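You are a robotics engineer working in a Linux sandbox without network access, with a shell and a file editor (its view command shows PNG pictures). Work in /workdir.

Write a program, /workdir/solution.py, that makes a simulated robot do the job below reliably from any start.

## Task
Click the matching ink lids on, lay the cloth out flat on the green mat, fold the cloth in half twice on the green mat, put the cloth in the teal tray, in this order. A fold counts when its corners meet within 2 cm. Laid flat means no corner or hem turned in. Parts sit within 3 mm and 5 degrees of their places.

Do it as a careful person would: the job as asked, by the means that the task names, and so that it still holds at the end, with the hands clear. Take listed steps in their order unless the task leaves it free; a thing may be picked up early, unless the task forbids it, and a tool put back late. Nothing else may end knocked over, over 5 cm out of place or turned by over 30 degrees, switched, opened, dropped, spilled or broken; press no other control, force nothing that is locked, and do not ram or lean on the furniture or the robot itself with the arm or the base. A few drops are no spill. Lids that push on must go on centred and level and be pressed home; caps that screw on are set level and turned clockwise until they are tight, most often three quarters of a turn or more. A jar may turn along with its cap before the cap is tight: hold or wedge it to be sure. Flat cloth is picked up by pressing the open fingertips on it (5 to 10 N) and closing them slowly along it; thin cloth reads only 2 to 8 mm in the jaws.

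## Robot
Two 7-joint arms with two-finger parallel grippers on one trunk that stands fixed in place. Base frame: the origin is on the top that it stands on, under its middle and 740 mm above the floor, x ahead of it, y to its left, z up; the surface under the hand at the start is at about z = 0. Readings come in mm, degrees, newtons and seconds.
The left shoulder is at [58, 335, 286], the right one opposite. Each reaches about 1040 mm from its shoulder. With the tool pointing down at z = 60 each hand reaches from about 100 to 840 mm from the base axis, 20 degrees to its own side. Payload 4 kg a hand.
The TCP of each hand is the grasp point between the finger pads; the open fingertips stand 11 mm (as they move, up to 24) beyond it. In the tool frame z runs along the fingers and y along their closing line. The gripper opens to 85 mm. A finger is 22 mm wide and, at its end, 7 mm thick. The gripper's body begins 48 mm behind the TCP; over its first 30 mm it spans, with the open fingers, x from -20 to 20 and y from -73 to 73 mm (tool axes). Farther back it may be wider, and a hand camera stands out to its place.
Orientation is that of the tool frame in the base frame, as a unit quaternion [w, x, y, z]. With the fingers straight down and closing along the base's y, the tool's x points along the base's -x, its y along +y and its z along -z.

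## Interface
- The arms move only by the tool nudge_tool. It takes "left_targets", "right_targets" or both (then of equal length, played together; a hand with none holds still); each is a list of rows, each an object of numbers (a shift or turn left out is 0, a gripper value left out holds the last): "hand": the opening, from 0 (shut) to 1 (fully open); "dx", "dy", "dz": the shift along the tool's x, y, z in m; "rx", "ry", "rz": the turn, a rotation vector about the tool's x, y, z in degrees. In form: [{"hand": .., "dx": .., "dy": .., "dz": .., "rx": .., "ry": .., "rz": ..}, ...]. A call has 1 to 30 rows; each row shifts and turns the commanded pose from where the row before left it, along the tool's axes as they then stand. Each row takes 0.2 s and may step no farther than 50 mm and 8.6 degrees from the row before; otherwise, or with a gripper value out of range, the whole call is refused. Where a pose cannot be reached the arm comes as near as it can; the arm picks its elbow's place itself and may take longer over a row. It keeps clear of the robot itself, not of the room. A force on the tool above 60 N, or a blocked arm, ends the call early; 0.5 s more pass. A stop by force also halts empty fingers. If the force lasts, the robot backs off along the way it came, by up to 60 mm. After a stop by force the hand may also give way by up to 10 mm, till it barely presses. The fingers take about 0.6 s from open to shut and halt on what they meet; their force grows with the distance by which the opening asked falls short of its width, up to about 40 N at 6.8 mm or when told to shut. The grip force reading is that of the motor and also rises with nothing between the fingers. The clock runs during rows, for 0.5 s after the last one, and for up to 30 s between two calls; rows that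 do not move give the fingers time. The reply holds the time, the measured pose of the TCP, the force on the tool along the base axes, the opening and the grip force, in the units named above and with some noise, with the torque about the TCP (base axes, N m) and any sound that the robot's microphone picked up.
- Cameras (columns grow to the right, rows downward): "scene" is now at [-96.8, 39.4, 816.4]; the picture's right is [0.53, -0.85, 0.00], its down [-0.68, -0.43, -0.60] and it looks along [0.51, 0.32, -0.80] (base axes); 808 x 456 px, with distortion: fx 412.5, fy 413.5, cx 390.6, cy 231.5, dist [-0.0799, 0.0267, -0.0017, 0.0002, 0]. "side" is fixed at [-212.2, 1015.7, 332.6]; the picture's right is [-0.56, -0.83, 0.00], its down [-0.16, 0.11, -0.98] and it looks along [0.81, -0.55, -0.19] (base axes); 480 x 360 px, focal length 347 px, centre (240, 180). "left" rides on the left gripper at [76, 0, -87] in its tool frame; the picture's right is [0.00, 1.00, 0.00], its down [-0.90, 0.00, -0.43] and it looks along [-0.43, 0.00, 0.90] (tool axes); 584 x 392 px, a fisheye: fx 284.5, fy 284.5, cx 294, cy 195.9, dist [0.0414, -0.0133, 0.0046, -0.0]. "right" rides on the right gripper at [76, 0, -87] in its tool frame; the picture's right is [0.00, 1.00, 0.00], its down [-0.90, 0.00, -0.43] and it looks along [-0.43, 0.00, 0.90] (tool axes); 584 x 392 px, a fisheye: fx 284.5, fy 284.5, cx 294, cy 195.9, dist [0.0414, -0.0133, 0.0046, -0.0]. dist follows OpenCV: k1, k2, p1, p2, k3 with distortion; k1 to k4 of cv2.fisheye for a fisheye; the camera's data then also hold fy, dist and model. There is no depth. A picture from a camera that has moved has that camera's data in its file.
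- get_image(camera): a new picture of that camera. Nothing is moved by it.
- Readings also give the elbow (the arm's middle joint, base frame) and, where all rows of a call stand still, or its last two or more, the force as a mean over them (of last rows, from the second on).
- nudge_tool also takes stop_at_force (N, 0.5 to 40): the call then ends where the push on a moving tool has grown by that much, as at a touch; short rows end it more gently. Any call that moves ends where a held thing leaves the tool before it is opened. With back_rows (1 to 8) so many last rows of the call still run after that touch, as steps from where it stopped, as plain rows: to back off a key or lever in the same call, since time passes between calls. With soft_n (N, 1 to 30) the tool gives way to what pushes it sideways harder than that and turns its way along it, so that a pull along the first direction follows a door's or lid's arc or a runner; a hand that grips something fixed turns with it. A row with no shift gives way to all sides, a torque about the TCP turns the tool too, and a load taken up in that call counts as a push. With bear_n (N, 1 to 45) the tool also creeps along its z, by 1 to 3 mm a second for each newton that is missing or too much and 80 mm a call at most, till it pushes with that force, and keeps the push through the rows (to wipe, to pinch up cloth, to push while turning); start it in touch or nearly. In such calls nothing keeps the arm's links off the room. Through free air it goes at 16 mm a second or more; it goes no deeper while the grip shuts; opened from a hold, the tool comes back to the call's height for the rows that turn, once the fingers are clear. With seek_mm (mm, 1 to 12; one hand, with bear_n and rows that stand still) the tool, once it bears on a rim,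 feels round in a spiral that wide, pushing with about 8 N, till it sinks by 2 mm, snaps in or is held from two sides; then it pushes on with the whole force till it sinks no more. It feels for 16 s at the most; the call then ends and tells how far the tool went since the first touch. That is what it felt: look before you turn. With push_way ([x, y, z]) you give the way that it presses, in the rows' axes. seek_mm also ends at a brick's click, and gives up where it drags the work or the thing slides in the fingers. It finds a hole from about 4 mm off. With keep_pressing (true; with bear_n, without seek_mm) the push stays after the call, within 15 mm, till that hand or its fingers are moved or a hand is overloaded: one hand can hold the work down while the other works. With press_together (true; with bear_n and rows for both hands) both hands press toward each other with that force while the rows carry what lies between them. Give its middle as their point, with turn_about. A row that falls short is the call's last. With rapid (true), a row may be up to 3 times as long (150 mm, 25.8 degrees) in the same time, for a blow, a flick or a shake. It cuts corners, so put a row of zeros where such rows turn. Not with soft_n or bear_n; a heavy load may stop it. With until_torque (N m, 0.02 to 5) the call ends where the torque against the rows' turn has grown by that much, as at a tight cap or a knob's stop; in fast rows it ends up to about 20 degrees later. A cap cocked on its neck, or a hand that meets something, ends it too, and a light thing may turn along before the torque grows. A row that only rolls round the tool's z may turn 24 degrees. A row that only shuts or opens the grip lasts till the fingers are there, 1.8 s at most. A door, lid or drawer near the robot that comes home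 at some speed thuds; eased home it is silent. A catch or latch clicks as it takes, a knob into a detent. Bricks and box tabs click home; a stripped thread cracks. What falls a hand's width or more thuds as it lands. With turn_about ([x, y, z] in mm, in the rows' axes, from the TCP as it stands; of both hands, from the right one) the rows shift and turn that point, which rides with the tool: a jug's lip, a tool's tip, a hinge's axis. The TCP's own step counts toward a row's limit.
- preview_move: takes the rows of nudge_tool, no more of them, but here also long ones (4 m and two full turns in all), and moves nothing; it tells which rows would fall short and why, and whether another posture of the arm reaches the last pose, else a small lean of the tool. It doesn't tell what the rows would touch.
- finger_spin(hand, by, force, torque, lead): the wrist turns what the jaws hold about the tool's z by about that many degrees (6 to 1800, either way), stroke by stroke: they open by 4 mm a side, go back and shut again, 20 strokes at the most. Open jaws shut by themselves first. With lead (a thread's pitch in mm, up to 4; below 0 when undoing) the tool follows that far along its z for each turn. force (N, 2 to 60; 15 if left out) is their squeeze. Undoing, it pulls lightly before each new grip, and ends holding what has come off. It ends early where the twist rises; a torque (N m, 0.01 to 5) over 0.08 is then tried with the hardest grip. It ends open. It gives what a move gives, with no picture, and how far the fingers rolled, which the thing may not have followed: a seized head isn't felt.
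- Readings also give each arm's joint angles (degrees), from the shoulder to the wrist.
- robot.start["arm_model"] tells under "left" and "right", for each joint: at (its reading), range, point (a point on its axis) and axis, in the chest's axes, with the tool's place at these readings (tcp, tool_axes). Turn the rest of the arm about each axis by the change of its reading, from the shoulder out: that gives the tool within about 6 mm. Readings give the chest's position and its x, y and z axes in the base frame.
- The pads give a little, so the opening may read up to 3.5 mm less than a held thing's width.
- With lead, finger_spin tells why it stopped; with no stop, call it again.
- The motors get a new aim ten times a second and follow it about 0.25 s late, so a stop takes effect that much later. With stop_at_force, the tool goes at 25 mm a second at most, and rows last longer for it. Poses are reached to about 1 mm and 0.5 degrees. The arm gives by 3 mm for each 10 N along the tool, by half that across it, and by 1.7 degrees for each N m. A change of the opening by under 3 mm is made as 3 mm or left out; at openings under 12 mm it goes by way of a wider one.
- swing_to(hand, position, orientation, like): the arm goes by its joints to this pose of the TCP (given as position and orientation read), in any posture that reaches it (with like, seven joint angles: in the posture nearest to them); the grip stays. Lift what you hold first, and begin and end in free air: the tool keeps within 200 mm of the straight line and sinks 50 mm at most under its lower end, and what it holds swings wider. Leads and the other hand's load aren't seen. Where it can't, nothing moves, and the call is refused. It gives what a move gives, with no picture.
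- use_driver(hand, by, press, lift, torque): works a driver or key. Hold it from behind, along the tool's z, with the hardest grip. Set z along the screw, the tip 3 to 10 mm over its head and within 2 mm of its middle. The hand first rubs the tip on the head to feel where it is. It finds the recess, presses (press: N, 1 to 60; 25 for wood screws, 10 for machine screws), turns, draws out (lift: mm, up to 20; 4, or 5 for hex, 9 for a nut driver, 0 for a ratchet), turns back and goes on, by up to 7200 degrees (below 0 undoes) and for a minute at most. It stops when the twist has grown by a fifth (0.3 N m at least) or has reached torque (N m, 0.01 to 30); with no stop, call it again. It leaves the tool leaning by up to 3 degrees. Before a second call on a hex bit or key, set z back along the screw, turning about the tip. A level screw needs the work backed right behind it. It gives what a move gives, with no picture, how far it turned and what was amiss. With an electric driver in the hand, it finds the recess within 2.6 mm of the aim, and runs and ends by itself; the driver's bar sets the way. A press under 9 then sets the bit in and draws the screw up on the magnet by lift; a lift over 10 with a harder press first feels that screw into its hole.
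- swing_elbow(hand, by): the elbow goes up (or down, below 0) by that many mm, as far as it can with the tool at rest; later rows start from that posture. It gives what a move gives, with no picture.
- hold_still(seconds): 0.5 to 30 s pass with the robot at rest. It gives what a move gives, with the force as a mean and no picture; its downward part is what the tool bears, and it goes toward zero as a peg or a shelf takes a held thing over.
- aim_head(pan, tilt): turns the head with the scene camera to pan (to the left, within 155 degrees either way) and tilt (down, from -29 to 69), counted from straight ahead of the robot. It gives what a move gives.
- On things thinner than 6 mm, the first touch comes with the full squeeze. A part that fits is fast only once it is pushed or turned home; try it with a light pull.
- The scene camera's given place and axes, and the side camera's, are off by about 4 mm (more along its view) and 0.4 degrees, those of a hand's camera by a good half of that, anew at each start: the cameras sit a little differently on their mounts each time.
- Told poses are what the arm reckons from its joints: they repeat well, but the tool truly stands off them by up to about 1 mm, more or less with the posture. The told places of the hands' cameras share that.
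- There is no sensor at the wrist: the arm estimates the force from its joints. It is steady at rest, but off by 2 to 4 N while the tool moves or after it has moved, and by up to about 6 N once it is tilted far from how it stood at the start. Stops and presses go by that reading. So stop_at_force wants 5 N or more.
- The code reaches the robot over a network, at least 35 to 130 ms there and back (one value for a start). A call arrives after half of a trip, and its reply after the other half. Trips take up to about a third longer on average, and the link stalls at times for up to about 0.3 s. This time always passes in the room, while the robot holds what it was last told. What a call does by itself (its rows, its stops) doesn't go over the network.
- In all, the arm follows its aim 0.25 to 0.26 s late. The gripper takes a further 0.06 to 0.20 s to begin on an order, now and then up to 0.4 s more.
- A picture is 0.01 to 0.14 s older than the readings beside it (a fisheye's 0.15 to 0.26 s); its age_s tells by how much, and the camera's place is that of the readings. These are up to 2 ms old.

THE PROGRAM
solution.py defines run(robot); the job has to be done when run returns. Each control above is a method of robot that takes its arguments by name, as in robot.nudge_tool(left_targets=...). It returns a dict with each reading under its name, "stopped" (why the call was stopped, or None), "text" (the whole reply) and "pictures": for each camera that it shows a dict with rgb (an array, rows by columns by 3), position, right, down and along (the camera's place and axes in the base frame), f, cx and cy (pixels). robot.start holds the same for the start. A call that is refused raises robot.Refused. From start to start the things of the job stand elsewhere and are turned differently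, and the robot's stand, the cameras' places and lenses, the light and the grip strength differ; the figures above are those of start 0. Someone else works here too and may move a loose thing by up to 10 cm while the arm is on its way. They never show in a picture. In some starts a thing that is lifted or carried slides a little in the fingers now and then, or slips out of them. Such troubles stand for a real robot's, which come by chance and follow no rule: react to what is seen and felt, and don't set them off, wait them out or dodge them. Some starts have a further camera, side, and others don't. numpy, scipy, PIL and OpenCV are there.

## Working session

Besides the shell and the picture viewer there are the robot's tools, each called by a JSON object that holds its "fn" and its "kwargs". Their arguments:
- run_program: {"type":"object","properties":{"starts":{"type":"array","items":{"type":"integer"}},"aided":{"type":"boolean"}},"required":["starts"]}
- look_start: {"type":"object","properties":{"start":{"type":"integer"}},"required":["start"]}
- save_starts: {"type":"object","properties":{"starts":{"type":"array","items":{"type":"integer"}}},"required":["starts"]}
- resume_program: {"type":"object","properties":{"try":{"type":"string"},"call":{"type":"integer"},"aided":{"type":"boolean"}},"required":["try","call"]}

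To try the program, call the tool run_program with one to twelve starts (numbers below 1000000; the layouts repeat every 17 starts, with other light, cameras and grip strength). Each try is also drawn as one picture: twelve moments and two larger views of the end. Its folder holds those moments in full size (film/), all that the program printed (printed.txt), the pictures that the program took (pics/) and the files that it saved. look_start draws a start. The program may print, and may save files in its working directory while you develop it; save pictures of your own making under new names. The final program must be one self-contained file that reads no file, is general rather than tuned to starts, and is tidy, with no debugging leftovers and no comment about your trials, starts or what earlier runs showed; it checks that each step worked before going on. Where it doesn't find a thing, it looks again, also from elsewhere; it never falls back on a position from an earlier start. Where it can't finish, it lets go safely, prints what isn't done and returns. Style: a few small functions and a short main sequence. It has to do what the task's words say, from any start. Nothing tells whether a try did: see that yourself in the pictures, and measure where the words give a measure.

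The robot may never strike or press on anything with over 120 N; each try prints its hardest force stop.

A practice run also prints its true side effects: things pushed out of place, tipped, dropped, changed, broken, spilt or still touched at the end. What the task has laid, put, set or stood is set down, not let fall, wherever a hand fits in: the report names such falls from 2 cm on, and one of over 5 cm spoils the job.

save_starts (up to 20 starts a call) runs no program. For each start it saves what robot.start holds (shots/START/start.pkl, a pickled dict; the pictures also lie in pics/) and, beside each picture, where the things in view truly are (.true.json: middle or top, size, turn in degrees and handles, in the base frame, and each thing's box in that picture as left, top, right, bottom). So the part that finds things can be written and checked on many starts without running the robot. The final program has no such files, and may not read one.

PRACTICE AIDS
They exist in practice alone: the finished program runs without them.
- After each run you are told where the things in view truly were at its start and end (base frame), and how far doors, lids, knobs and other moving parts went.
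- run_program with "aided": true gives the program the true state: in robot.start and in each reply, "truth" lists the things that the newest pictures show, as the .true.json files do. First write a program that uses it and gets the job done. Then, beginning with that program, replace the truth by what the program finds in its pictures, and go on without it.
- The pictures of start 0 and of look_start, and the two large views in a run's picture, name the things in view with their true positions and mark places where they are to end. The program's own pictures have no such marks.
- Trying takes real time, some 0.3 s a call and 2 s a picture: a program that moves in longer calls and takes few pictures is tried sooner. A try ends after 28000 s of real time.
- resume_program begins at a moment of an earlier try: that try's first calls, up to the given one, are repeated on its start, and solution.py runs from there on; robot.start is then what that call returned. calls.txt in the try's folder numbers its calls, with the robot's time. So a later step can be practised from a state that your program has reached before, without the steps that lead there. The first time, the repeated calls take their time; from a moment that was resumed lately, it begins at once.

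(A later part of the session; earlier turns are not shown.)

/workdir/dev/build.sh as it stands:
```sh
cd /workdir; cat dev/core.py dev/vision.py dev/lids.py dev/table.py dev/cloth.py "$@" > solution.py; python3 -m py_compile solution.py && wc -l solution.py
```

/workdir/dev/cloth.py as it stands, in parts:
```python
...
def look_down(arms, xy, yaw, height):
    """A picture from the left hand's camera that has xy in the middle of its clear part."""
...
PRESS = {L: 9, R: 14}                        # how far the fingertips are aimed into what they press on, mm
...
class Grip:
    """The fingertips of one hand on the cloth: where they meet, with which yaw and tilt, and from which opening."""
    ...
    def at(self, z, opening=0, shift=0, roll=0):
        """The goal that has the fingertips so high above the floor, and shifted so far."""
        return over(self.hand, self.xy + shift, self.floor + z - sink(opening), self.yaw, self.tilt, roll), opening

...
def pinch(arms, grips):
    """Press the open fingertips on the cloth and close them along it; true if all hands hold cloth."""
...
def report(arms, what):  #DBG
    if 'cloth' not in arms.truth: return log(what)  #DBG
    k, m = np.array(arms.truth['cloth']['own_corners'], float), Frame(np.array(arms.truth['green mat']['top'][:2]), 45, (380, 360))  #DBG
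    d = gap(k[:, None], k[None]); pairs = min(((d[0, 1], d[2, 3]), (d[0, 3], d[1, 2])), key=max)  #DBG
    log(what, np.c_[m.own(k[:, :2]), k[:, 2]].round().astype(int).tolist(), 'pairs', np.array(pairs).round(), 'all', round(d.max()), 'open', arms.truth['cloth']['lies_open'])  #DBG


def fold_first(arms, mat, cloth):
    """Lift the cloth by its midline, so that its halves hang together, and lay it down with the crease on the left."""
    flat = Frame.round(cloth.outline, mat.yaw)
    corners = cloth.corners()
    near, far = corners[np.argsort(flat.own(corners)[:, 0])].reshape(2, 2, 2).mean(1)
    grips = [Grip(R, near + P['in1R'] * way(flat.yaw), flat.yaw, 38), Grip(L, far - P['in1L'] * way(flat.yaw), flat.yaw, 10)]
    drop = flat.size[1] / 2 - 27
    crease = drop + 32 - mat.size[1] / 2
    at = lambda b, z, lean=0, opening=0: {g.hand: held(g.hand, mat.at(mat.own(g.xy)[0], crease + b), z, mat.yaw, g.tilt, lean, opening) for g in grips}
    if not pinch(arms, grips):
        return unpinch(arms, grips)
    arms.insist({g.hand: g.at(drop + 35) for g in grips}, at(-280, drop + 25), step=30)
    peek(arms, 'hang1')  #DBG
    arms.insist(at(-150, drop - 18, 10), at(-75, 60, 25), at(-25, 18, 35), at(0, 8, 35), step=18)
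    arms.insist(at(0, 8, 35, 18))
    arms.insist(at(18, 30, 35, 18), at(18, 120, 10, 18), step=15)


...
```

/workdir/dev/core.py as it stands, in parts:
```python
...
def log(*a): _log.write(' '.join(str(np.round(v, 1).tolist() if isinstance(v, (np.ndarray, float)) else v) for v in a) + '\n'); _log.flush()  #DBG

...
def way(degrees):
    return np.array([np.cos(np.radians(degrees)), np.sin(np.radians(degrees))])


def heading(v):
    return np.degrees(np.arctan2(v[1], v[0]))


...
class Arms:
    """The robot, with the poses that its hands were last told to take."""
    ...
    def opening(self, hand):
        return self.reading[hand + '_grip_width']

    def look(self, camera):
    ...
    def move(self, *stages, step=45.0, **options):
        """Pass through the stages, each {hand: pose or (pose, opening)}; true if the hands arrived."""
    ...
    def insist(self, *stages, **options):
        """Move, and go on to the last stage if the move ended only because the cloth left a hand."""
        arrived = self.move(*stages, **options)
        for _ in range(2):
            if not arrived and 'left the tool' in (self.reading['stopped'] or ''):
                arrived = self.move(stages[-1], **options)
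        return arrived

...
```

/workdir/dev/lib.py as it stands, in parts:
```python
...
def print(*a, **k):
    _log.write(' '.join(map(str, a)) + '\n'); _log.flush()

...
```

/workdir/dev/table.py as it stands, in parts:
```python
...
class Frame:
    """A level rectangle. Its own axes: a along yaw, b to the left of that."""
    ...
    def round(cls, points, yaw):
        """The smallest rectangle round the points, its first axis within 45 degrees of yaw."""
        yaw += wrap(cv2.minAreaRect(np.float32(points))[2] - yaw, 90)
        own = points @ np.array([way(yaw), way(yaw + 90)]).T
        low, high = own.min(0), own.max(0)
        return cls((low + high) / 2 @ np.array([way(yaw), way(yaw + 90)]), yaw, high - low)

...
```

{"fn": "resume_program", "kwargs": {"try": "094_start6", "call": 100, "aided": true}}

```text
start 6: the program crashed; ended at 270 s after 23 calls; force stops 0; side effects: none; picture: runs/095_start6/film.png
truly, at the start (base frame, mm): ink pad block middle [422.0, 308.0, 13.0], turned -132.0 degrees; red ink pad lid middle [294.0, 296.0, 8.0], turned -1.0 degrees; green ink pad lid middle [398.0, 469.0, 8.0], turned -170.0 degrees; blue ink pad lid middle [345.0, 378.0, 8.0], turned -127.0 degrees; cloth middle [510.0, 174.0, 19.0], its own corners [[578.0, 130.0, 1.0], [493.0, 73.0, 1.0], [384.0, 180.0, 1.0], [574.0, 274.0, 2.0]], 32% lying open; green mat top [677.0, 500.0, 2.0], turned -135.0 degrees; cloth tray top [897.0, 734.0, 4.0], turned -132.0 degrees
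truly, at the end (base frame, mm): ink pad block middle [422.0, 308.0, 13.0], turned -132.0 degrees; red ink pad lid middle [294.0, 296.0, 8.0], turned -1.0 degrees; green ink pad lid middle [398.0, 469.0, 8.0], turned -170.0 degrees; blue ink pad lid middle [345.0, 378.0, 8.0], turned -127.0 degrees; cloth middle [714.0, 425.0, 5.0], its own corners [[871.0, 456.0, 3.0], [672.0, 284.0, 5.0], [670.0, 280.0, 3.0], [856.0, 489.0, 3.0]], 53% lying open; green mat top [677.0, 500.0, 2.0], turned -135.0 degrees; cloth tray top [897.0, 734.0, 4.0], turned -132.0 degrees; teal tray middle [897.0, 734.0, 13.0], turned -132.0 degrees
Traceback (most recent call last):
  File "solution.py", line 1183, in run
    put_in_tray(arms, mat, packet)
    ~~~~~~~~~~~^^^^^^^^^^^^^^^^^^^
  File "solution.py", line 1162, in put_in_tray
    slide_into_tray(arms, mat, tray, packet)
    ~~~~~~~~~~~~~~~^^^^^^^^^^^^^^^^^^^^^^^^^
  File "solution.py", line 1149, in slide_into_tray
    nose, bar = packet.at(0, packet.size[1] / 2 - 8), tray.yaw - 90
                ^^^^^^^^^
AttributeError: 'NoneType' object has no attribute 'at'
```

```bash
cd /workdir; d=$(ls -d runs/* | tail -1); echo $d; grep -v "^\[\|^   green\|resync" $d/log.txt | cut -c1-260; grep -o "stopped in.\{80\}" $d/log.txt; python3 dev/stage.py ${d:5:3} 300 '   cloth' XXX - 200
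```

```text
runs/095_start6
   cloth [-28.1, 2.4] 105 True [[-165.4, -157.0], [111.5, -155.6], [112.4, 161.6], [-167.6, 161.2]]
   flat? 0.2 8.4
FLAWS [-28.1, 0.1] -0.4 [275.0, 312.0] [(-2, [1, 0]), (-2, [0, -1]), (-3, [-1, 0]), (-4, [-1, -1]), (-4, [1, -1]), (-5, [-1, 1]), (-6, [1, 1]), (-6, [0, 1])]
STAGE FLAT [[110, -157, 3], [-163, -153, 9], [-166, 162, 3], [112, 160, 9]] pairs [274.0, 278.0] all 422 open 1.0
NOTE [[-5.6, -3.8, 12.3], [-4.1, -4.1, 14.5]]
GRIP [(4.4, np.float64(38.0)), (7.8, np.float64(10.0))]
PEEK hang1 [[108, -288, 12], [-156, -270, 23], [-158, -268, 20], [119, -294, 38]] pairs [29.0, 4.0] all 278 open 0.1
   cloth [-24.5, -81.1] 54 True [[-160.9, -148.1], [104.1, -168.9], [109.5, 5.0], [-165.2, 3.6]]
STAGE STRIP [[106, -168, 3], [-156, -149, 5], [-161, -151, 3], [119, -134, 3]] pairs [36.0, 5.0] all 280 open 0.5
VERDICT [283.2, 161.9] [151.8, 265.9, 174.0, 274.7] [-10.1, -17.3, 12.1, -8.5] 13.9 -9.1 54.3
```

View /tmp/a.png

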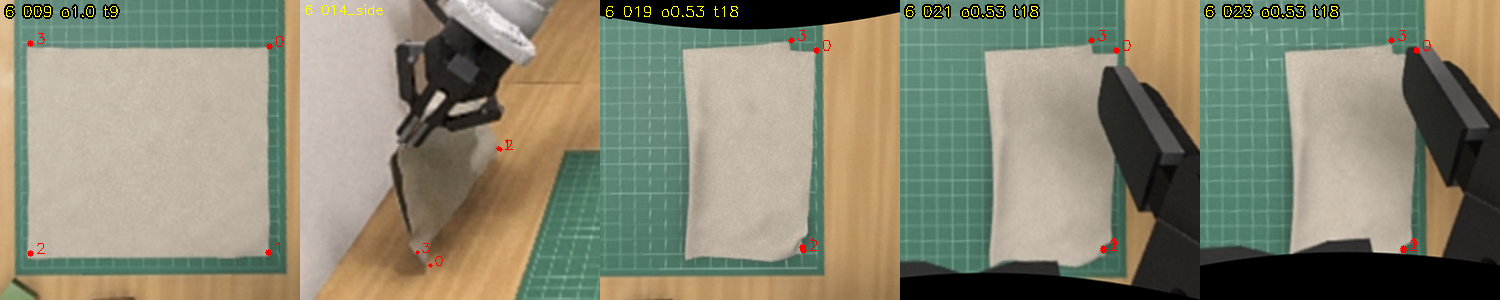

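```bash
cd /workdir; cat > /tmp/g.py <<'EOF'
import glob,re,ast,numpy as np
for d in sorted(glob.glob('runs/0[5-9]*')):
    try: ls=open(d+'/log.txt').read().split('\n')
    except: continue
    P={}
    for i,l in enumerate(ls):
        if l.startswith('PARAM'): 
            try: P=ast.literal_eval(l[6:])
            except: pass
        if l.startswith('GRIP') and re.search(r'\(3[0-9]\.0\)\), \([\d.]+, np.float64\(10\.0\)',l):
            g=re.findall(r'\(([\d.]+), np',l)
            flat=[x for x in ls[:i] if x.startswith('STAGE')]
            nxt=[x for x in ls[i:] if x.startswith(('PEEK hang1','STAGE'))][:2]
            note=[x for x in ls[:i] if x.startswith('NOTE [[')][-1:]
            pr=[re.search(r'pairs (\[.*?\])',x).group(1) for x in nxt if 'pairs' in x]
            pos=[x for x in ls[:i] if re.match(r'\[\d+\] t=',x)][-1]
            ps=[np.array(eval(p)) for p in re.findall(r'p=(\[.*?\])',pos)]
            pic=[x for x in ls[:i] if 'picture' in x and '[[' in x]
            s=''
            if pic and len(ps)==2:
                k=np.array(eval(re.search(r'(\[\[.*\]\])',pic[-1]).group(1)))[:,:2]
                u=(k[0]+k[3]-k[1]-k[2]); u/=np.linalg.norm(u); v=np.array([-u[1],u[0]])
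                for p,m,sg in ((ps[0],(k[1]+k[2])/2,1),(ps[1],(k[0]+k[3])/2,-1)):
                    tip=p[:2]+24*np.sin(np.radians(p[4]))*np.array([np.cos(np.radians(p[3])),np.sin(np.radians(p[3]))])
                    s+=f' in={sg*(tip-m)@u:.0f} off={(tip-m)@v:.0f} |'
            print(d[5:],g,s,pr,[round(x[2]) for x in eval(note[0][5:])] if note else '')
EOF
python3 /tmp/g.py
```

```text
086_start8 ['2.3', '5.1']  in=27 off=-3 | in=11 off=-4 | ['[15.0, 10.0]', '[7.0, 8.0]'] [16, 14]
094_start6 ['5.9', '5.2']  in=19 off=10 | in=12 off=9 | ['[59.0, 8.0]'] [14, 14]
095_start6 ['4.4', '7.8']  in=19 off=8 | in=12 off=9 | ['[29.0, 4.0]', '[36.0, 5.0]'] [12, 14]
```

```bash
cd /workdir; sed -n 1,30p runs/095_start6/log.txt | cut -c1-330; cat > /tmp/g2.py <<'EOF'
import glob,re,pickle,numpy as np
for d in sorted(glob.glob('runs/082_*'),key=lambda d:int(d.split('start')[1])):
    ls=open(d+'/log.txt').read().split('\n')
    g=[l for l in ls if l.startswith('   green')]
    f=sorted(glob.glob(d+'/look*left.pkl'))[3]
    t=pickle.load(open(f,'rb'))[1]
    m=np.array(eval(re.search(r'(\[.*?\])',g[1]).group(1)))-t['green mat']['top'][:2]
    print(d, (m@np.array([[1,-1],[1,1]])/2**.5).round(1), g[1].split(']',1)[1])
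EOF
python3 /tmp/g2.py
```

```text
[1] picture scene [[866.0, 467.0, 3.0], [670.0, 276.0, 9.0], [445.0, 497.0, 3.0], [643.0, 692.0, 9.0]] 1.0 9.0
[2] t=224.1 l n=3 p=[555.7, 556.0, 351.9, 45.1, 9.9, -0.1] F=[-0.4, -0.6, 0.3] w=85.1 gf=0.1 r n=3 p=[330.1, -198.7, 244.5, 20.3, 0.1, 0.1] F=[-0.9, 0.9, -0.2] w=85.1 gf=0.2 
[3] picture left [[866.0, 467.0, 3.0], [670.0, 276.0, 9.0], [445.0, 497.0, 3.0], [643.0, 692.0, 9.0]] 1.0 9.0
   green [672.3, 502.6] 45.5 [378.8, 358.9]
[4] t=226.3 l n=3 p=[627.5, 457.6, 351.7, 45.7, 10.3, 0.0] F=[1.3, -0.8, -0.2] w=85.1 gf=0.0 r n=3 p=[329.4, -199.8, 244.2, 20.3, 0.1, 0.1] F=[-0.4, 0.7, -0.7] w=85.1 gf=0.1 
[5] picture left [[866.0, 467.0, 3.0], [670.0, 276.0, 9.0], [445.0, 497.0, 3.0], [643.0, 692.0, 9.0]] 1.0 9.0
   green [671.8, 500.8] 45.4 [378.9, 359.0]
[6] t=228.7 l n=4 p=[577.8, 589.6, 302.2, 45.1, 10.2, 0.1] F=[1.1, -0.6, 2.1] w=85.1 gf=0.1 r n=4 p=[329.5, -199.9, 244.3, 20.3, 0.1, 0.1] F=[-0.3, 0.7, -0.7] w=85.1 gf=0.2 
[7] picture left [[866.0, 467.0, 3.0], [670.0, 276.0, 9.0], [445.0, 497.0, 3.0], [643.0, 692.0, 9.0]] 1.0 9.0
[8] t=231.0 l n=4 p=[626.6, 455.8, 371.8, 45.3, 10.0, 0.1] F=[-0.6, -1.2, 1.1] w=85.1 gf=0.0 r n=4 p=[329.5, -199.7, 244.4, 20.3, 0.1, 0.1] F=[-0.4, 0.7, -0.7] w=85.1 gf=0.0 
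[9] picture left [[866.0, 467.0, 3.0], [670.0, 276.0, 9.0], [445.0, 497.0, 3.0], [643.0, 692.0, 9.0]] 1.0 9.0
   cloth [-28.1, 2.4] 105 True [[-165.4, -157.0], [111.5, -155.6], [112.4, 161.6], [-167.6, 161.2]]
   flat? 0.2 8.4
FLAWS [-28.1, 0.1] -0.4 [275.0, 312.0] [(-2, [1, 0]), (-2, [0, -1]), (-3, [-1, 0]), (-4, [-1, -1]), (-4, [1, -1]), (-5, [-1, 1]), (-6, [1, 1]), (-6, [0, 1])]
STAGE FLAT [[110, -157, 3], [-163, -153, 9], [-166, 162, 3], [112, 160, 9]] pairs [274.0, 278.0] all 422 open 1.0
[10] t=236.2 r n=17 p=[555.7, 388.6, 75.1, 45.6, 37.9, -0.1] F=[-0.5, 0.4, -1.2] w=50.3 gf=0.0 l n=17 p=[735.7, 569.5, 74.5, 45.3, 10.1, 0.1] F=[-0.1, -0.4, -0.1] w=50.3 gf=0.0 
[11] t=237.7 r n=4 p=[557.2, 390.8, 25.8, 45.4, 38.8, -0.0] F=[-5.6, -3.8, 12.3] w=51.4 gf=3.5 l n=4 p=[737.3, 570.0, 25.4, 45.4, 10.3, 0.0] F=[-4.1, -4.1, 14.5] w=51.1 gf=2.9 
NOTE [[-5.6, -3.8, 12.3], [-4.1, -4.1, 14.5]]
[12] t=246.7 r n=10 p=[555.3, 394.8, 28.7, 45.1, 39.1, 0.9] F=[-3.6, 3.5, 9.4] w=4.4 gf=4.0 l n=10 p=[736.6, 574.2, 29.1, 45.3, 10.5, 0.4] F=[-3.7, 1.5, 12.2] w=7.8 gf=8.7 
GRIP [(4.4, np.float64(38.0)), (7.8, np.float64(10.0))]
[13] t=251.5 r n=17 p=[766.1, 182.1, 186.6, 45.1, 38.1, 0.1] F=[-1.8, 2.1, -1.2] w=2.2 gf=32.6 l n=17 p=[933.5, 373.0, 183.5, 52.0, 7.5, -42.2] F=[1.0, -1.0, 2.0] w=2.2 gf=32.7 
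[14] picture side [[957.0, 373.0, 12.0], [758.0, 199.0, 23.0], [755.0, 199.0, 20.0], [969.0, 376.0, 38.0]] 0.1 176.0
PEEK hang1 [[108, -288, 12], [-156, -270, 23], [-158, -268, 20], [119, -294, 38]] pairs [29.0, 4.0] all 278 open 0.1
[15] t=257.0 r n=20 p=[561.5, 383.1, 34.6, 63.7, 33.7, -30.7] F=[-0.3, 1.6, -2.1] w=1.9 gf=32.7 l n=20 p=[737.7, 568.3, 33.6, 50.9, 8.3, -35.2] F=[0.7, -0.8, 1.9] w=1.9 gf=33.1 
[16] t=258.4 r n=1 p=[561.2, 383.4, 37.9, 63.7, 33.7, -30.7] F=[-1.0, 1.5, -2.8] w=18.1 gf=0.1 l n=1 p=[737.3, 568.9, 38.6, 50.9, 8.3, -35.2] F=[0.2, -0.1, 1.1] w=18.1 gf=0.0 
[17] t=261.3 r n=8 p=[550.7, 392.6, 149.0, 53.5, 37.4, -12.8] F=[-1.3, 1.7, -1.5] w=18.1 gf=0.1 l n=8 p=[730.2, 574.8, 147.3, 47.0, 9.9, -9.9] F=[0.2, -0.8, 0.9] w=18.1 gf=0.1 
[18] t=265.7 l n=15 p=[662.0, 379.0, 301.2, 45.3, 10.1, -0.1] F=[0.9, -0.9, 0.8] w=85.1 gf=0.1 r n=15 p=[331.1, -199.6, 245.1, 20.3, 0.2, -0.0] F=[0.7, 0.7, -0.9] w=85.1 gf=0.1 
[19] picture left [[871.0, 456.0, 3.0], [672.0, 284.0, 5.0], [670.0, 280.0, 3.0], [856.0, 489.0, 3.0]] 0.5 18.0
   cloth [-24.5, -81.1] 54 True [[-160.9, -148.1], [104.1, -168.9], [109.5, 5.0], [-165.2, 3.6]]
STAGE STRIP [[106, -168, 3], [-156, -149, 5], [-161, -151, 3], [119, -134, 3]] pairs [36.0, 5.0] all 280 open 0.5
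runs/082_start0 [ 4.  -0.1]  45.0 [373.4, 353.6]
runs/082_start1 [ 0.  -3.5]  45.0 [373.4, 353.6]
runs/082_start2 [-0.1 -2.5]  44.8 [375.9, 357.1]
runs/082_start3 [-0.7  0. ]  45.0 [371.9, 350.7]
runs/082_start4 [ 1.3 -1.2]  45.0 [374.8, 355.0]
runs/082_start5 [3.5 1.4]  45.0 [376.2, 356.4]
runs/082_start6 [-2.4  2.7]  45.0 [377.6, 359.2]
runs/082_start7 [3.1 1.4]  45.3 [372.3, 352.4]
runs/082_start8 [ 5.2 -0.9]  45.0 [376.2, 356.4]
runs/082_start9 [1.4 0.7]  45.0 [374.8, 353.6]
runs/082_start10 [3.4 1.7]  45.0 [374.8, 356.4]
runs/082_start11 [1. 1.]  45.0 [371.9, 353.6]
```

```bash
cd /workdir; cat > /tmp/g.py <<'EOF'
import glob,re,ast,numpy as np
for d in sorted(glob.glob('runs/0[3-9]*')):
    try: ls=open(d+'/log.txt').read().split('\n')
    except: continue
    for i,l in enumerate(ls):
        if l.startswith('PEEK hang1'):
          try:
            j=max(k for k in range(i) if ls[k].startswith('GRIP'))
            g=re.findall(r'\(([\d.]+), np',ls[j])
            n=max(k for k in range(j) if ls[k].startswith('NOTE [['))
            pos=ls[n-1]
            ps=[np.array(eval(p)) for p in re.findall(r'p=(\[.*?\])',pos)]; w=re.findall(r'w=([\d.]+)',pos)
            pic=[x for x in ls[:n] if 'picture' in x and '[[' in x]
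            k=np.array(eval(re.search(r'(\[\[.*\]\])',pic[-1]).group(1)))[:,:2]
            u=(k[0]+k[3]-k[1]-k[2]); u/=np.linalg.norm(u); v=np.array([-u[1],u[0]])
            z=np.array(eval(re.search(r'(\[\[.*\]\])',l).group(1)))[:,2]
            s=''
            for p,m,sg,dz,gg in ((ps[0],(k[1]+k[2])/2,1,z[2]-z[1],g[0]),(ps[1],(k[0]+k[3])/2,-1,z[3]-z[0],g[1])):
                tip=p[:2]+24*np.sin(np.radians(p[4]))*np.array([np.cos(np.radians(p[3])),np.sin(np.radians(p[3]))])
                s+=f' tilt={p[4]:.0f} in={sg*(tip-m)@u:3.0f} off={(tip-m)@v:3.0f} dz={dz:3.0f} g={gg} |'
            print(d[5:].ljust(12),w[0],s,re.search(r'pairs (\[.*?\])',l).group(1))
          except Exception as e: print(d,e)
EOF
python3 /tmp/g.py
```

```text
082_start0   50.7  tilt=36 in= 21 off=  6 dz=-22 g=1.9 | tilt=2 in= 14 off=  3 dz= -1 g=2.2 | [5.0, 36.0]
082_start1   51.3  tilt=33 in= 25 off= -6 dz=-19 g=2.3 | tilt=2 in= 14 off=  2 dz=  2 g=6.0 | [3.0, 21.0]
082_start10  51.2  tilt=36 in= 27 off=  3 dz= 20 g=2.0 | tilt=3 in= 10 off=  4 dz=  3 g=4.8 | [15.0, 45.0]
082_start11  50.4  tilt=24 in= 24 off=  2 dz=-20 g=3.6 | tilt=1 in= 12 off=  1 dz=  0 g=7.6 | [4.0, 32.0]
082_start2   50.3  tilt=35 in= 22 off=  0 dz=-17 g=2.0 | tilt=0 in= 14 off= -1 dz= -4 g=6.5 | [31.0, 27.0]
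082_start4   51.1  tilt=34 in= 23 off= -2 dz= -6 g=2.4 | tilt=3 in= 10 off=  2 dz=  1 g=4.8 | [12.0, 20.0]
082_start7   50.8  tilt=35 in= 22 off=  0 dz= -2 g=2.4 | tilt=2 in=  9 off=  3 dz= -3 g=4.8 | [20.0, 21.0]
082_start8   50.3  tilt=33 in= 23 off=  1 dz= 31 g=5.1 | tilt=3 in=  8 off= -2 dz=-10 g=2.3 | [26.0, 41.0]
082_start9   50.4  tilt=34 in= 22 off=  3 dz= -5 g=5.1 | tilt=2 in= 11 off=  1 dz= -4 g=2.4 | [11.0, 23.0]
083_start8   51.1  tilt=35 in= 25 off= -1 dz= -7 g=2.0 | tilt=2 in= 10 off= -0 dz=  1 g=2.3 | [2.0, 25.0]
084_start8   50.7  tilt=35 in= 27 off=  0 dz= -5 g=5.5 | tilt=2 in= 11 off=  2 dz=  3 g=2.3 | [4.0, 9.0]
086_start8   51.1  tilt=39 in= 26 off= -1 dz=  7 g=2.3 | tilt=10 in= 12 off=  0 dz= -1 g=5.1 | [15.0, 10.0]
095_start6   51.4  tilt=39 in= 18 off=  4 dz= -3 g=4.4 | tilt=10 in= 15 off=  5 dz= 26 g=7.8 | [29.0, 4.0]
```

```bash
cd /workdir; cat > dev/w11.py <<'EOF'


def run(robot):
    arms = Arms(robot); arms.look('scene')
    k = np.array(arms.truth['cloth']['own_corners'], float)[:, :2]
    near, far = (k[1] + k[2]) / 2, (k[0] + k[3]) / 2
    yaw = heading(far - near); side = way(yaw + 90) * P['off']
    grips = [Grip(R, near + P['inR'] * way(yaw) + side, yaw, 38, P['open']), Grip(L, far - P['inL'] * way(yaw) + side, yaw, 10, P['open'])]
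    pinch(arms, grips)
    arms.insist({g.hand: g.at(175) for g in grips}, step=30)
    arms.look('side'); report(arms, f'RESULT {P}')
EOF
cat > dev/t.sh <<'EOF'
cd /workdir; (cat dev/$1; echo "P = dict($2)") > /tmp/main.py; bash dev/build.sh /tmp/main.py >/dev/null
EOF
bash dev/t.sh w11.py "off=7,open=60,inR=20,inL=14"
```

```text
(no output)
```

{"fn": "resume_program", "kwargs": {"try": "094_start6", "call": 100, "aided": true}}

```text
start 6: the program ran to its end; ended at 240 s after 6 calls; force stops 0; side effects: stamp cloth is still touched; picture: runs/096_start6/film.png
truly, at the start (base frame, mm): ink pad block middle [422.0, 308.0, 13.0], turned -132.0 degrees; red ink pad lid middle [294.0, 296.0, 8.0], turned -1.0 degrees; green ink pad lid middle [398.0, 469.0, 8.0], turned -170.0 degrees; blue ink pad lid middle [345.0, 378.0, 8.0], turned -127.0 degrees; cloth middle [510.0, 174.0, 19.0], its own corners [[578.0, 130.0, 1.0], [493.0, 73.0, 1.0], [384.0, 180.0, 1.0], [574.0, 274.0, 2.0]], 32% lying open; green mat top [677.0, 500.0, 2.0], turned -135.0 degrees; cloth tray top [897.0, 734.0, 4.0], turned -132.0 degrees
truly, at the end (base frame, mm): ink pad block middle [422.0, 308.0, 13.0], turned -132.0 degrees; red ink pad lid middle [294.0, 296.0, 8.0], turned -1.0 degrees; green ink pad lid middle [398.0, 469.0, 8.0], turned -170.0 degrees; blue ink pad lid middle [345.0, 378.0, 8.0], turned -127.0 degrees; cloth middle [649.0, 486.0, 122.0], its own corners [[738.0, 590.0, 36.0], [552.0, 399.0, 48.0], [549.0, 382.0, 71.0], [734.0, 586.0, 58.0]], 9% lying open; green mat top [677.0, 500.0, 2.0], turned -135.0 degrees; cloth tray top [897.0, 734.0, 4.0], turned -132.0 degrees; teal tray middle [897.0, 734.0, 13.0], turned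 -132.0 degrees
```

```bash
cd /workdir; bash dev/t.sh w11.py "off=7,open=72,inR=20,inL=14"
```

```text
(no output)
```

{"fn": "resume_program", "kwargs": {"try": "094_start6", "call": 100, "aided": true}}

```text
start 6: the program ran to its end; ended at 239 s after 6 calls; force stops 0; side effects: stamp cloth is still touched; picture: runs/097_start6/film.png
truly, at the start (base frame, mm): ink pad block middle [422.0, 308.0, 13.0], turned -132.0 degrees; red ink pad lid middle [294.0, 296.0, 8.0], turned -1.0 degrees; green ink pad lid middle [398.0, 469.0, 8.0], turned -170.0 degrees; blue ink pad lid middle [345.0, 378.0, 8.0], turned -127.0 degrees; cloth middle [510.0, 174.0, 19.0], its own corners [[578.0, 130.0, 1.0], [493.0, 73.0, 1.0], [384.0, 180.0, 1.0], [574.0, 274.0, 2.0]], 32% lying open; green mat top [677.0, 500.0, 2.0], turned -135.0 degrees; cloth tray top [897.0, 734.0, 4.0], turned -132.0 degrees
truly, at the end (base frame, mm): ink pad block middle [422.0, 308.0, 13.0], turned -132.0 degrees; red ink pad lid middle [294.0, 296.0, 8.0], turned -1.0 degrees; green ink pad lid middle [398.0, 469.0, 8.0], turned -170.0 degrees; blue ink pad lid middle [345.0, 378.0, 8.0], turned -127.0 degrees; cloth middle [653.0, 490.0, 127.0], its own corners [[746.0, 599.0, 61.0], [556.0, 418.0, 54.0], [537.0, 396.0, 69.0], [740.0, 587.0, 55.0]], 11% lying open; green mat top [677.0, 500.0, 2.0], turned -135.0 degrees; cloth tray top [897.0, 734.0, 4.0], turned -132.0 degrees; teal tray middle [897.0, 734.0, 13.0], turned -132.0 degrees
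```

```bash
cd /workdir; bash dev/t.sh w11.py "off=7,open=38,inR=20,inL=14"
```

```text
(no output)
```

{"fn": "resume_program", "kwargs": {"try": "094_start6", "call": 100, "aided": true}}

```text
start 6: the program ran to its end; ended at 240 s after 6 calls; force stops 0; side effects: stamp cloth is still touched; picture: runs/098_start6/film.png
truly, at the start (base frame, mm): ink pad block middle [422.0, 308.0, 13.0], turned -132.0 degrees; red ink pad lid middle [294.0, 296.0, 8.0], turned -1.0 degrees; green ink pad lid middle [398.0, 469.0, 8.0], turned -170.0 degrees; blue ink pad lid middle [345.0, 378.0, 8.0], turned -127.0 degrees; cloth middle [510.0, 174.0, 19.0], its own corners [[578.0, 130.0, 1.0], [493.0, 73.0, 1.0], [384.0, 180.0, 1.0], [574.0, 274.0, 2.0]], 32% lying open; green mat top [677.0, 500.0, 2.0], turned -135.0 degrees; cloth tray top [897.0, 734.0, 4.0], turned -132.0 degrees
truly, at the end (base frame, mm): ink pad block middle [422.0, 308.0, 13.0], turned -132.0 degrees; red ink pad lid middle [294.0, 296.0, 8.0], turned -1.0 degrees; green ink pad lid middle [398.0, 469.0, 8.0], turned -170.0 degrees; blue ink pad lid middle [345.0, 378.0, 8.0], turned -127.0 degrees; cloth middle [654.0, 491.0, 111.0], its own corners [[758.0, 590.0, 38.0], [555.0, 418.0, 25.0], [549.0, 398.0, 48.0], [733.0, 596.0, 59.0]], 11% lying open; green mat top [677.0, 500.0, 2.0], turned -135.0 degrees; cloth tray top [897.0, 734.0, 4.0], turned -132.0 degrees; teal tray middle [897.0, 734.0, 13.0], turned -132.0 degrees
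```

```bash
cd /workdir; grep -h "RESULT\|GRIP" runs/09[678]*/log.txt
```

```text
GRIP [(3.3, np.float64(38.0)), (2.2, np.float64(10.0))]
RESULT {'off': 7, 'open': 60, 'inR': 20, 'inL': 14} [[107, 17, 36], [-160, 14, 48], [-174, 6, 71], [101, 18, 57]] pairs [22.0, 28.0] all 284 open 0.1
GRIP [(4.4, np.float64(38.0)), (4.4, np.float64(10.0))]
RESULT {'off': 7, 'open': 72, 'inR': 20, 'inL': 14} [[119, 18, 60], [-145, 25, 54], [-173, 21, 70], [105, 15, 55]] pairs [15.0, 32.0] all 292 open 0.1
GRIP [(3.0, np.float64(38.0)), (3.0, np.float64(10.0))]
RESULT {'off': 7, 'open': 38, 'inR': 20, 'inL': 14} [[117, 11, 39], [-146, 18, 24], [-163, 10, 48], [103, 30, 58]] pairs [30.0, 31.0] all 279 open 0.1
```

```bash
cd /workdir; cat > dev/w11.py <<'EOF'


def run(robot):
    arms = Arms(robot); arms.look('scene')
    k = np.array(arms.truth['cloth']['own_corners'], float)[:, :2]
    near, far = (k[1] + k[2]) / 2, (k[0] + k[3]) / 2
    yaw = heading(far - near); side = way(yaw + 90) * P['off']
    grips = [Grip(R, near + P['inR'] * way(yaw) + side, yaw, 38, P['open']), Grip(L, far - P['inL'] * way(yaw) + side, yaw, 10, P['open'])]
    at = lambda opening, z=None: {g.hand: g.at(z or -PRESS[g.hand], opening) for g in grips}
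    o = P['open']
    arms.move(at(o, 110), at(o, 50)); arms.move(at(o, 25), at(o, 8), at(o, -2), at(o), step=26)
    log('NOTE', [arms.reading[g.hand + '_force'] for g in grips])
    arms.insist(*map(at, np.linspace(o, P['stop'], 9)[1:]))
    arms.look(L); arms.look(R)
    arms.insist(at(P['stop'], 3), at(P['stop'] / 2, 3), at(0, 3), at(0, 3))
    log('GRIP', [arms.opening(g.hand) for g in grips])
    arms.insist({g.hand: g.at(175) for g in grips}, step=30)
    arms.look('side'); report(arms, f'RESULT {P}')
EOF
bash dev/t.sh w11.py "off=7,open=76,stop=32,inR=20,inL=14"
```

```text
(no output)
```

{"fn": "resume_program", "kwargs": {"try": "094_start6", "call": 100, "aided": true}}

```text
start 6: the program ran to its end; ended at 237 s after 10 calls; force stops 0; side effects: stamp cloth is still touched; picture: runs/099_start6/film.png
truly, at the start (base frame, mm): ink pad block middle [422.0, 308.0, 13.0], turned -132.0 degrees; red ink pad lid middle [294.0, 296.0, 8.0], turned -1.0 degrees; green ink pad lid middle [398.0, 469.0, 8.0], turned -170.0 degrees; blue ink pad lid middle [345.0, 378.0, 8.0], turned -127.0 degrees; cloth middle [510.0, 174.0, 19.0], its own corners [[578.0, 130.0, 1.0], [493.0, 73.0, 1.0], [384.0, 180.0, 1.0], [574.0, 274.0, 2.0]], 32% lying open; green mat top [677.0, 500.0, 2.0], turned -135.0 degrees; cloth tray top [897.0, 734.0, 4.0], turned -132.0 degrees
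truly, at the end (base frame, mm): ink pad block middle [422.0, 308.0, 13.0], turned -132.0 degrees; red ink pad lid middle [294.0, 296.0, 8.0], turned -1.0 degrees; green ink pad lid middle [398.0, 469.0, 8.0], turned -170.0 degrees; blue ink pad lid middle [345.0, 378.0, 8.0], turned -127.0 degrees; cloth middle [648.0, 487.0, 123.0], its own corners [[740.0, 594.0, 51.0], [549.0, 407.0, 50.0], [540.0, 391.0, 69.0], [736.0, 589.0, 55.0]], 13% lying open; cloth tray top [897.0, 734.0, 4.0], turned -132.0 degrees; teal tray middle [897.0, 734.0, 13.0], turned -132.0 degrees
```

```bash
cd /workdir; grep -h "RESULT\|GRIP\|NOTE\|picture" runs/099*/log.txt; python3 - <<'EOF'
import pickle,glob,cv2,numpy as np
fs=sorted(glob.glob('runs/099*/look*'))[1:]
ims=[pickle.load(open(f,'rb'))[0]['rgb'][:,:,::-1] for f in fs]
ims=[cv2.resize(i[100:392,120:470] if i.shape[1]==584 else i[60:260,120:360],(600,500),interpolation=cv2.INTER_CUBIC) for i in ims]
cv2.imwrite('/tmp/a.png',np.hstack(ims))
EOF
```

```text
[1] picture scene [[866.0, 467.0, 3.0], [670.0, 276.0, 9.0], [445.0, 497.0, 3.0], [643.0, 692.0, 9.0]] 1.0 9.0
NOTE [[-3.6, -4.4, 14.8], [-4.3, -2.4, 13.0]]
[5] picture left [[855.0, 496.0, 3.0], [664.0, 298.0, 9.0], [468.0, 473.0, 3.0], [656.0, 680.0, 9.0]] 0.9 29.0
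[6] picture right [[855.0, 496.0, 3.0], [664.0, 298.0, 9.0], [468.0, 473.0, 3.0], [656.0, 680.0, 9.0]] 0.9 28.0
GRIP [3.3, 3.3]
[10] picture side [[744.0, 591.0, 51.0], [551.0, 405.0, 50.0], [541.0, 390.0, 69.0], [740.0, 585.0, 54.0]] 0.1 208.0
RESULT {'off': 7, 'open': 76, 'stop': 32, 'inR': 20, 'inL': 14} [[112, 17, 51], [-156, 22, 50], [-174, 18, 69], [105, 16, 54]] pairs [8.0, 26.0] all 286 open 0.1
```

View /tmp/a.png

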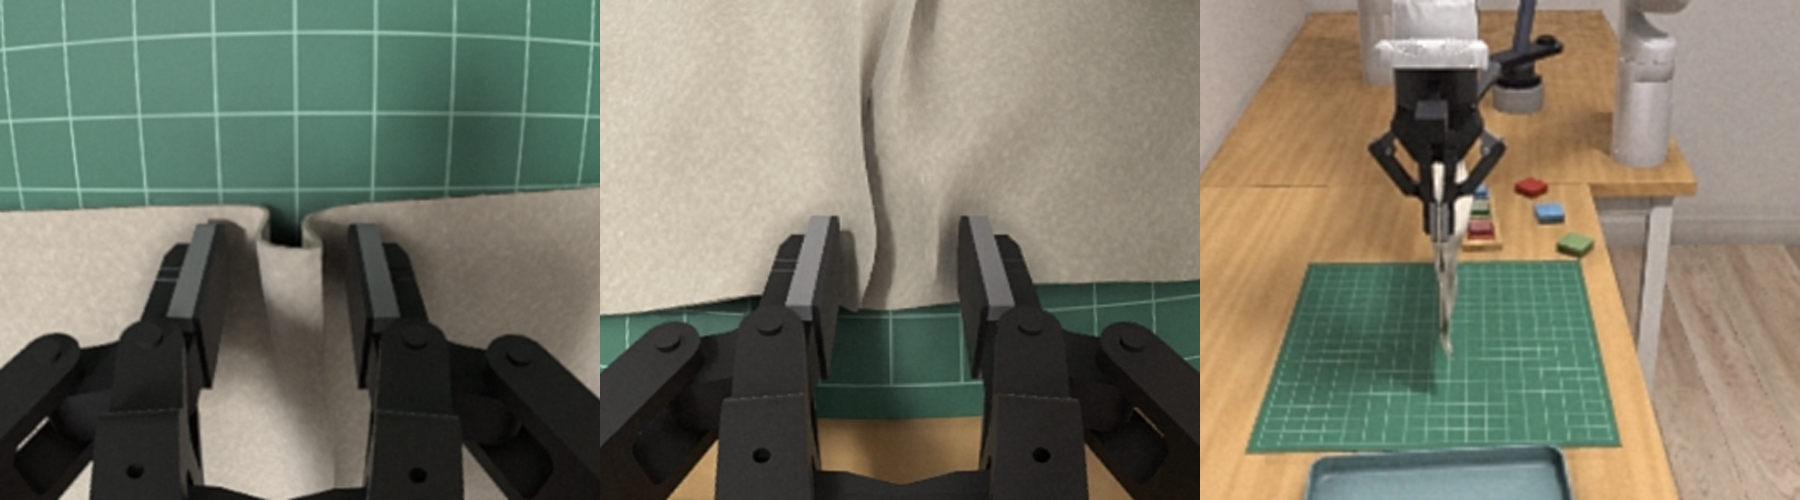

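```bash
cd /workdir; bash dev/t.sh w11.py "off=7,open=76,stop=32,inR=34,inL=14"
```

```text
(no output)
```

{"fn": "resume_program", "kwargs": {"try": "094_start6", "call": 100, "aided": true}}

```text
start 6: the program ran to its end; ended at 237 s after 10 calls; force stops 0; side effects: stamp cloth is still touched; picture: runs/100_start6/film.png
truly, at the start (base frame, mm): ink pad block middle [422.0, 308.0, 13.0], turned -132.0 degrees; red ink pad lid middle [294.0, 296.0, 8.0], turned -1.0 degrees; green ink pad lid middle [398.0, 469.0, 8.0], turned -170.0 degrees; blue ink pad lid middle [345.0, 378.0, 8.0], turned -127.0 degrees; cloth middle [510.0, 174.0, 19.0], its own corners [[578.0, 130.0, 1.0], [493.0, 73.0, 1.0], [384.0, 180.0, 1.0], [574.0, 274.0, 2.0]], 32% lying open; green mat top [677.0, 500.0, 2.0], turned -135.0 degrees; cloth tray top [897.0, 734.0, 4.0], turned -132.0 degrees
truly, at the end (base frame, mm): ink pad block middle [422.0, 308.0, 13.0], turned -132.0 degrees; red ink pad lid middle [294.0, 296.0, 8.0], turned -1.0 degrees; green ink pad lid middle [398.0, 469.0, 8.0], turned -170.0 degrees; blue ink pad lid middle [345.0, 378.0, 8.0], turned -127.0 degrees; cloth middle [654.0, 490.0, 123.0], its own corners [[750.0, 595.0, 49.0], [566.0, 414.0, 40.0], [549.0, 389.0, 73.0], [742.0, 585.0, 52.0]], 11% lying open; cloth tray top [897.0, 734.0, 4.0], turned -132.0 degrees; teal tray middle [897.0, 734.0, 13.0], turned -132.0 degrees
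```

```bash
cd /workdir; bash dev/t.sh w11.py "off=-7,open=76,stop=32,inR=34,inL=20"
```

```text
(no output)
```

{"fn": "resume_program", "kwargs": {"try": "094_start6", "call": 100, "aided": true}}

```text
start 6: the program ran to its end; ended at 241 s after 9 calls; force stops 0; side effects: stamp cloth is still touched; picture: runs/101_start6/film.png
truly, at the start (base frame, mm): ink pad block middle [422.0, 308.0, 13.0], turned -132.0 degrees; red ink pad lid middle [294.0, 296.0, 8.0], turned -1.0 degrees; green ink pad lid middle [398.0, 469.0, 8.0], turned -170.0 degrees; blue ink pad lid middle [345.0, 378.0, 8.0], turned -127.0 degrees; cloth middle [510.0, 174.0, 19.0], its own corners [[578.0, 130.0, 1.0], [493.0, 73.0, 1.0], [384.0, 180.0, 1.0], [574.0, 274.0, 2.0]], 32% lying open; green mat top [677.0, 500.0, 2.0], turned -135.0 degrees; cloth tray top [897.0, 734.0, 4.0], turned -132.0 degrees
truly, at the end (base frame, mm): ink pad block middle [422.0, 308.0, 13.0], turned -132.0 degrees; red ink pad lid middle [294.0, 296.0, 8.0], turned -1.0 degrees; green ink pad lid middle [398.0, 469.0, 8.0], turned -170.0 degrees; blue ink pad lid middle [345.0, 378.0, 8.0], turned -127.0 degrees; cloth middle [667.0, 483.0, 125.0], its own corners [[778.0, 573.0, 80.0], [577.0, 396.0, 58.0], [571.0, 387.0, 41.0], [767.0, 581.0, 55.0]], 13% lying open; green mat top [677.0, 500.0, 2.0], turned -135.0 degrees; cloth tray top [897.0, 734.0, 4.0], turned -132.0 degrees; teal tray middle [897.0, 734.0, 13.0], turned -132.0 degrees
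```

```bash
cd /workdir; bash dev/t.sh w11.py "off=0,open=76,stop=32,inR=26,inL=20"
```

```text
(no output)
```

{"fn": "resume_program", "kwargs": {"try": "094_start6", "call": 100, "aided": true}}

```text
start 6: the program ran to its end; ended at 237 s after 9 calls; force stops 0; side effects: stamp cloth is still touched; picture: runs/102_start6/film.png
truly, at the start (base frame, mm): ink pad block middle [422.0, 308.0, 13.0], turned -132.0 degrees; red ink pad lid middle [294.0, 296.0, 8.0], turned -1.0 degrees; green ink pad lid middle [398.0, 469.0, 8.0], turned -170.0 degrees; blue ink pad lid middle [345.0, 378.0, 8.0], turned -127.0 degrees; cloth middle [510.0, 174.0, 19.0], its own corners [[578.0, 130.0, 1.0], [493.0, 73.0, 1.0], [384.0, 180.0, 1.0], [574.0, 274.0, 2.0]], 32% lying open; green mat top [677.0, 500.0, 2.0], turned -135.0 degrees; cloth tray top [897.0, 734.0, 4.0], turned -132.0 degrees
truly, at the end (base frame, mm): ink pad block middle [422.0, 308.0, 13.0], turned -132.0 degrees; red ink pad lid middle [294.0, 296.0, 8.0], turned -1.0 degrees; green ink pad lid middle [398.0, 469.0, 8.0], turned -170.0 degrees; blue ink pad lid middle [345.0, 378.0, 8.0], turned -127.0 degrees; cloth middle [660.0, 491.0, 127.0], its own corners [[761.0, 594.0, 72.0], [566.0, 410.0, 57.0], [551.0, 396.0, 54.0], [752.0, 588.0, 56.0]], 11% lying open; green mat top [677.0, 500.0, 2.0], turned -135.0 degrees; cloth tray top [897.0, 734.0, 4.0], turned -132.0 degrees; teal tray middle [897.0, 734.0, 13.0], turned -132.0 degrees
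```

```bash
cd /workdir; grep -h "RESULT\|GRIP\|NOTE" runs/10[012]*/log.txt; cat > /tmp/v.py <<'EOF'
import pickle,glob,cv2,sys,numpy as np
rows=[]
for r in sys.argv[1:]:
    fs=sorted(glob.glob(f'runs/{r}*/look*'))[1:3]
    ims=[pickle.load(open(f,'rb'))[0]['rgb'][:,:,::-1] for f in fs]
    rows.append(np.vstack([cv2.resize(i[130:330,170:420],(450,360),interpolation=cv2.INTER_CUBIC) for i in ims]))
cv2.imwrite('/tmp/a.png',np.hstack(rows))
EOF
python3 /tmp/v.py 100 101 102
```

```text
NOTE [[-3.5, -3.6, 13.8], [-3.9, -2.0, 13.3]]
GRIP [3.3, 2.2]
RESULT {'off': 7, 'open': 76, 'stop': 32, 'inR': 34, 'inL': 14} [[118, 12, 49], [-137, 10, 39], [-169, 6, 74], [105, 9, 52]] pairs [13.0, 47.0] all 288 open 0.1
NOTE [[-2.9, -2.7, 13.7], [-4.0, -2.6, 13.1]]
GRIP [10.7, 7.8]
RESULT {'off': -7, 'open': 76, 'stop': 32, 'inR': 34, 'inL': 20} [[123, -20, 80], [-144, -1, 58], [-155, -2, 41], [121, -6, 55]] pairs [28.0, 20.0] all 281 open 0.1
NOTE [[-5.4, -6.3, 15.1], [-3.1, -2.5, 13.1]]
GRIP [2.2, 3.3]
RESULT {'off': 0, 'open': 76, 'stop': 32, 'inR': 26, 'inL': 20} [[126, 7, 72], [-143, 16, 56], [-163, 16, 53], [115, 9, 56]] pairs [19.0, 20.0] all 289 open 0.1
```

View /tmp/a.png

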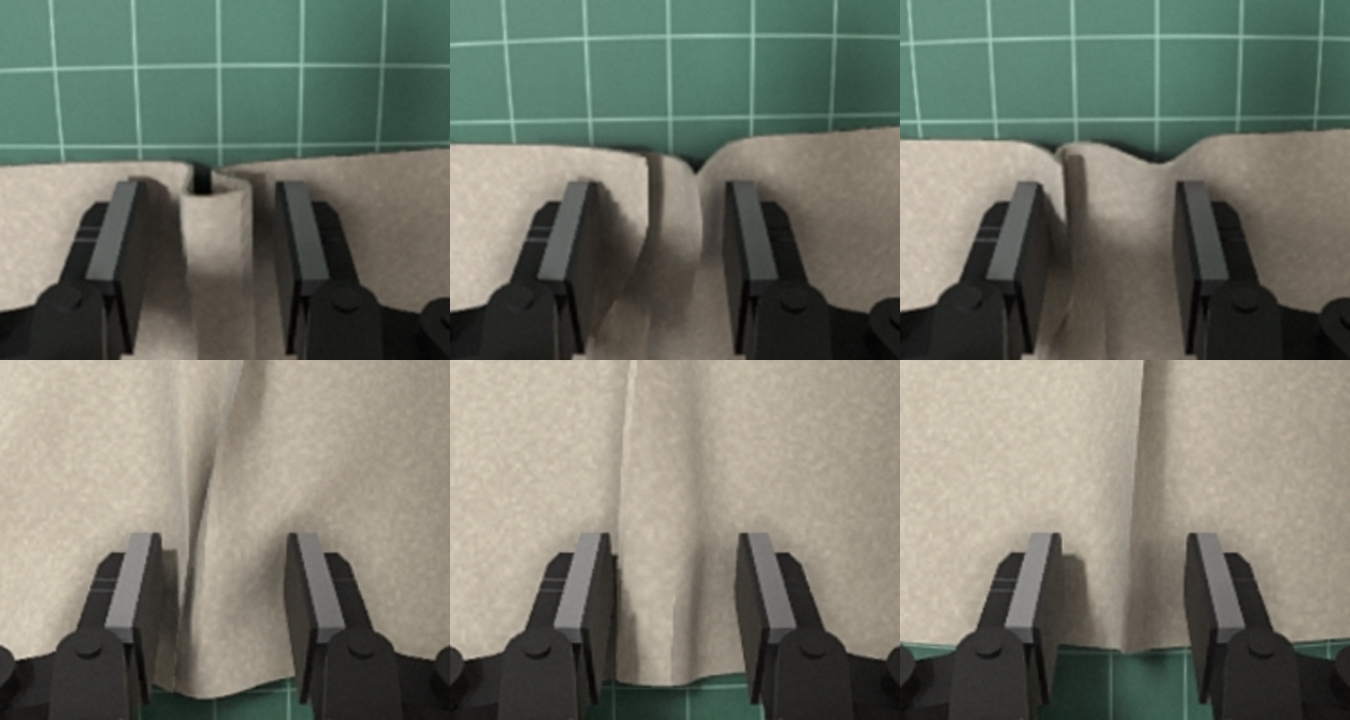

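```bash
cd /workdir; python3 - <<'EOF'
s=open('dev/cloth.py').read()
s=s.replace("flat.yaw, 38), Grip(L, far - P['in1L'] * way(flat.yaw), flat.yaw, 10)]","flat.yaw, 38, P['open1']), Grip(L, far - P['in1L'] * way(flat.yaw), flat.yaw, 10, P['open1'])]")
open('dev/cloth.py','w').write(s)
EOF
cat > dev/w11.py <<'EOF'


def run(robot):
    arms = Arms(robot); arms.look('scene'); P['peek'] = True
    mat = Frame(np.array(arms.truth['green mat']['top'][:2]), 45, (380, 360))
    k = np.array(arms.truth['cloth']['own_corners'], float)[:, :2] + P['off'] * way(135)
    class C: outline = k; corners = lambda self: k
    fold_first(arms, mat, C())
    look_down(arms, mat.at(-30, -80), 45, 400); report(arms, f'RESULT {P}')
EOF
bash dev/t.sh w11.py "off=0,open1=36,in1R=24,in1L=14"
```

```text
(no output)
```

{"fn": "resume_program", "kwargs": {"try": "094_start6", "call": 100, "aided": true}}

```text
start 6: the program ran to its end; ended at 259 s after 11 calls; force stops 0; side effects: none; picture: runs/103_start6/film.png
truly, at the start (base frame, mm): ink pad block middle [422.0, 308.0, 13.0], turned -132.0 degrees; red ink pad lid middle [294.0, 296.0, 8.0], turned -1.0 degrees; green ink pad lid middle [398.0, 469.0, 8.0], turned -170.0 degrees; blue ink pad lid middle [345.0, 378.0, 8.0], turned -127.0 degrees; cloth middle [510.0, 174.0, 19.0], its own corners [[578.0, 130.0, 1.0], [493.0, 73.0, 1.0], [384.0, 180.0, 1.0], [574.0, 274.0, 2.0]], 32% lying open; green mat top [677.0, 500.0, 2.0], turned -135.0 degrees; cloth tray top [897.0, 734.0, 4.0], turned -132.0 degrees
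truly, at the end (base frame, mm): ink pad block middle [422.0, 308.0, 13.0], turned -132.0 degrees; red ink pad lid middle [294.0, 296.0, 8.0], turned -1.0 degrees; green ink pad lid middle [398.0, 469.0, 8.0], turned -170.0 degrees; blue ink pad lid middle [345.0, 378.0, 8.0], turned -127.0 degrees; cloth middle [716.0, 422.0, 4.0], its own corners [[868.0, 467.0, 4.0], [679.0, 282.0, 9.0], [669.0, 271.0, 4.0], [867.0, 468.0, 3.0]], 53% lying open; green mat top [677.0, 500.0, 2.0], turned -135.0 degrees; cloth tray top [897.0, 734.0, 4.0], turned -132.0 degrees
```

```bash
cd /workdir; bash dev/t.sh w11.py "off=0,open1=48,in1R=24,in1L=14"
```

```text
(no output)
```

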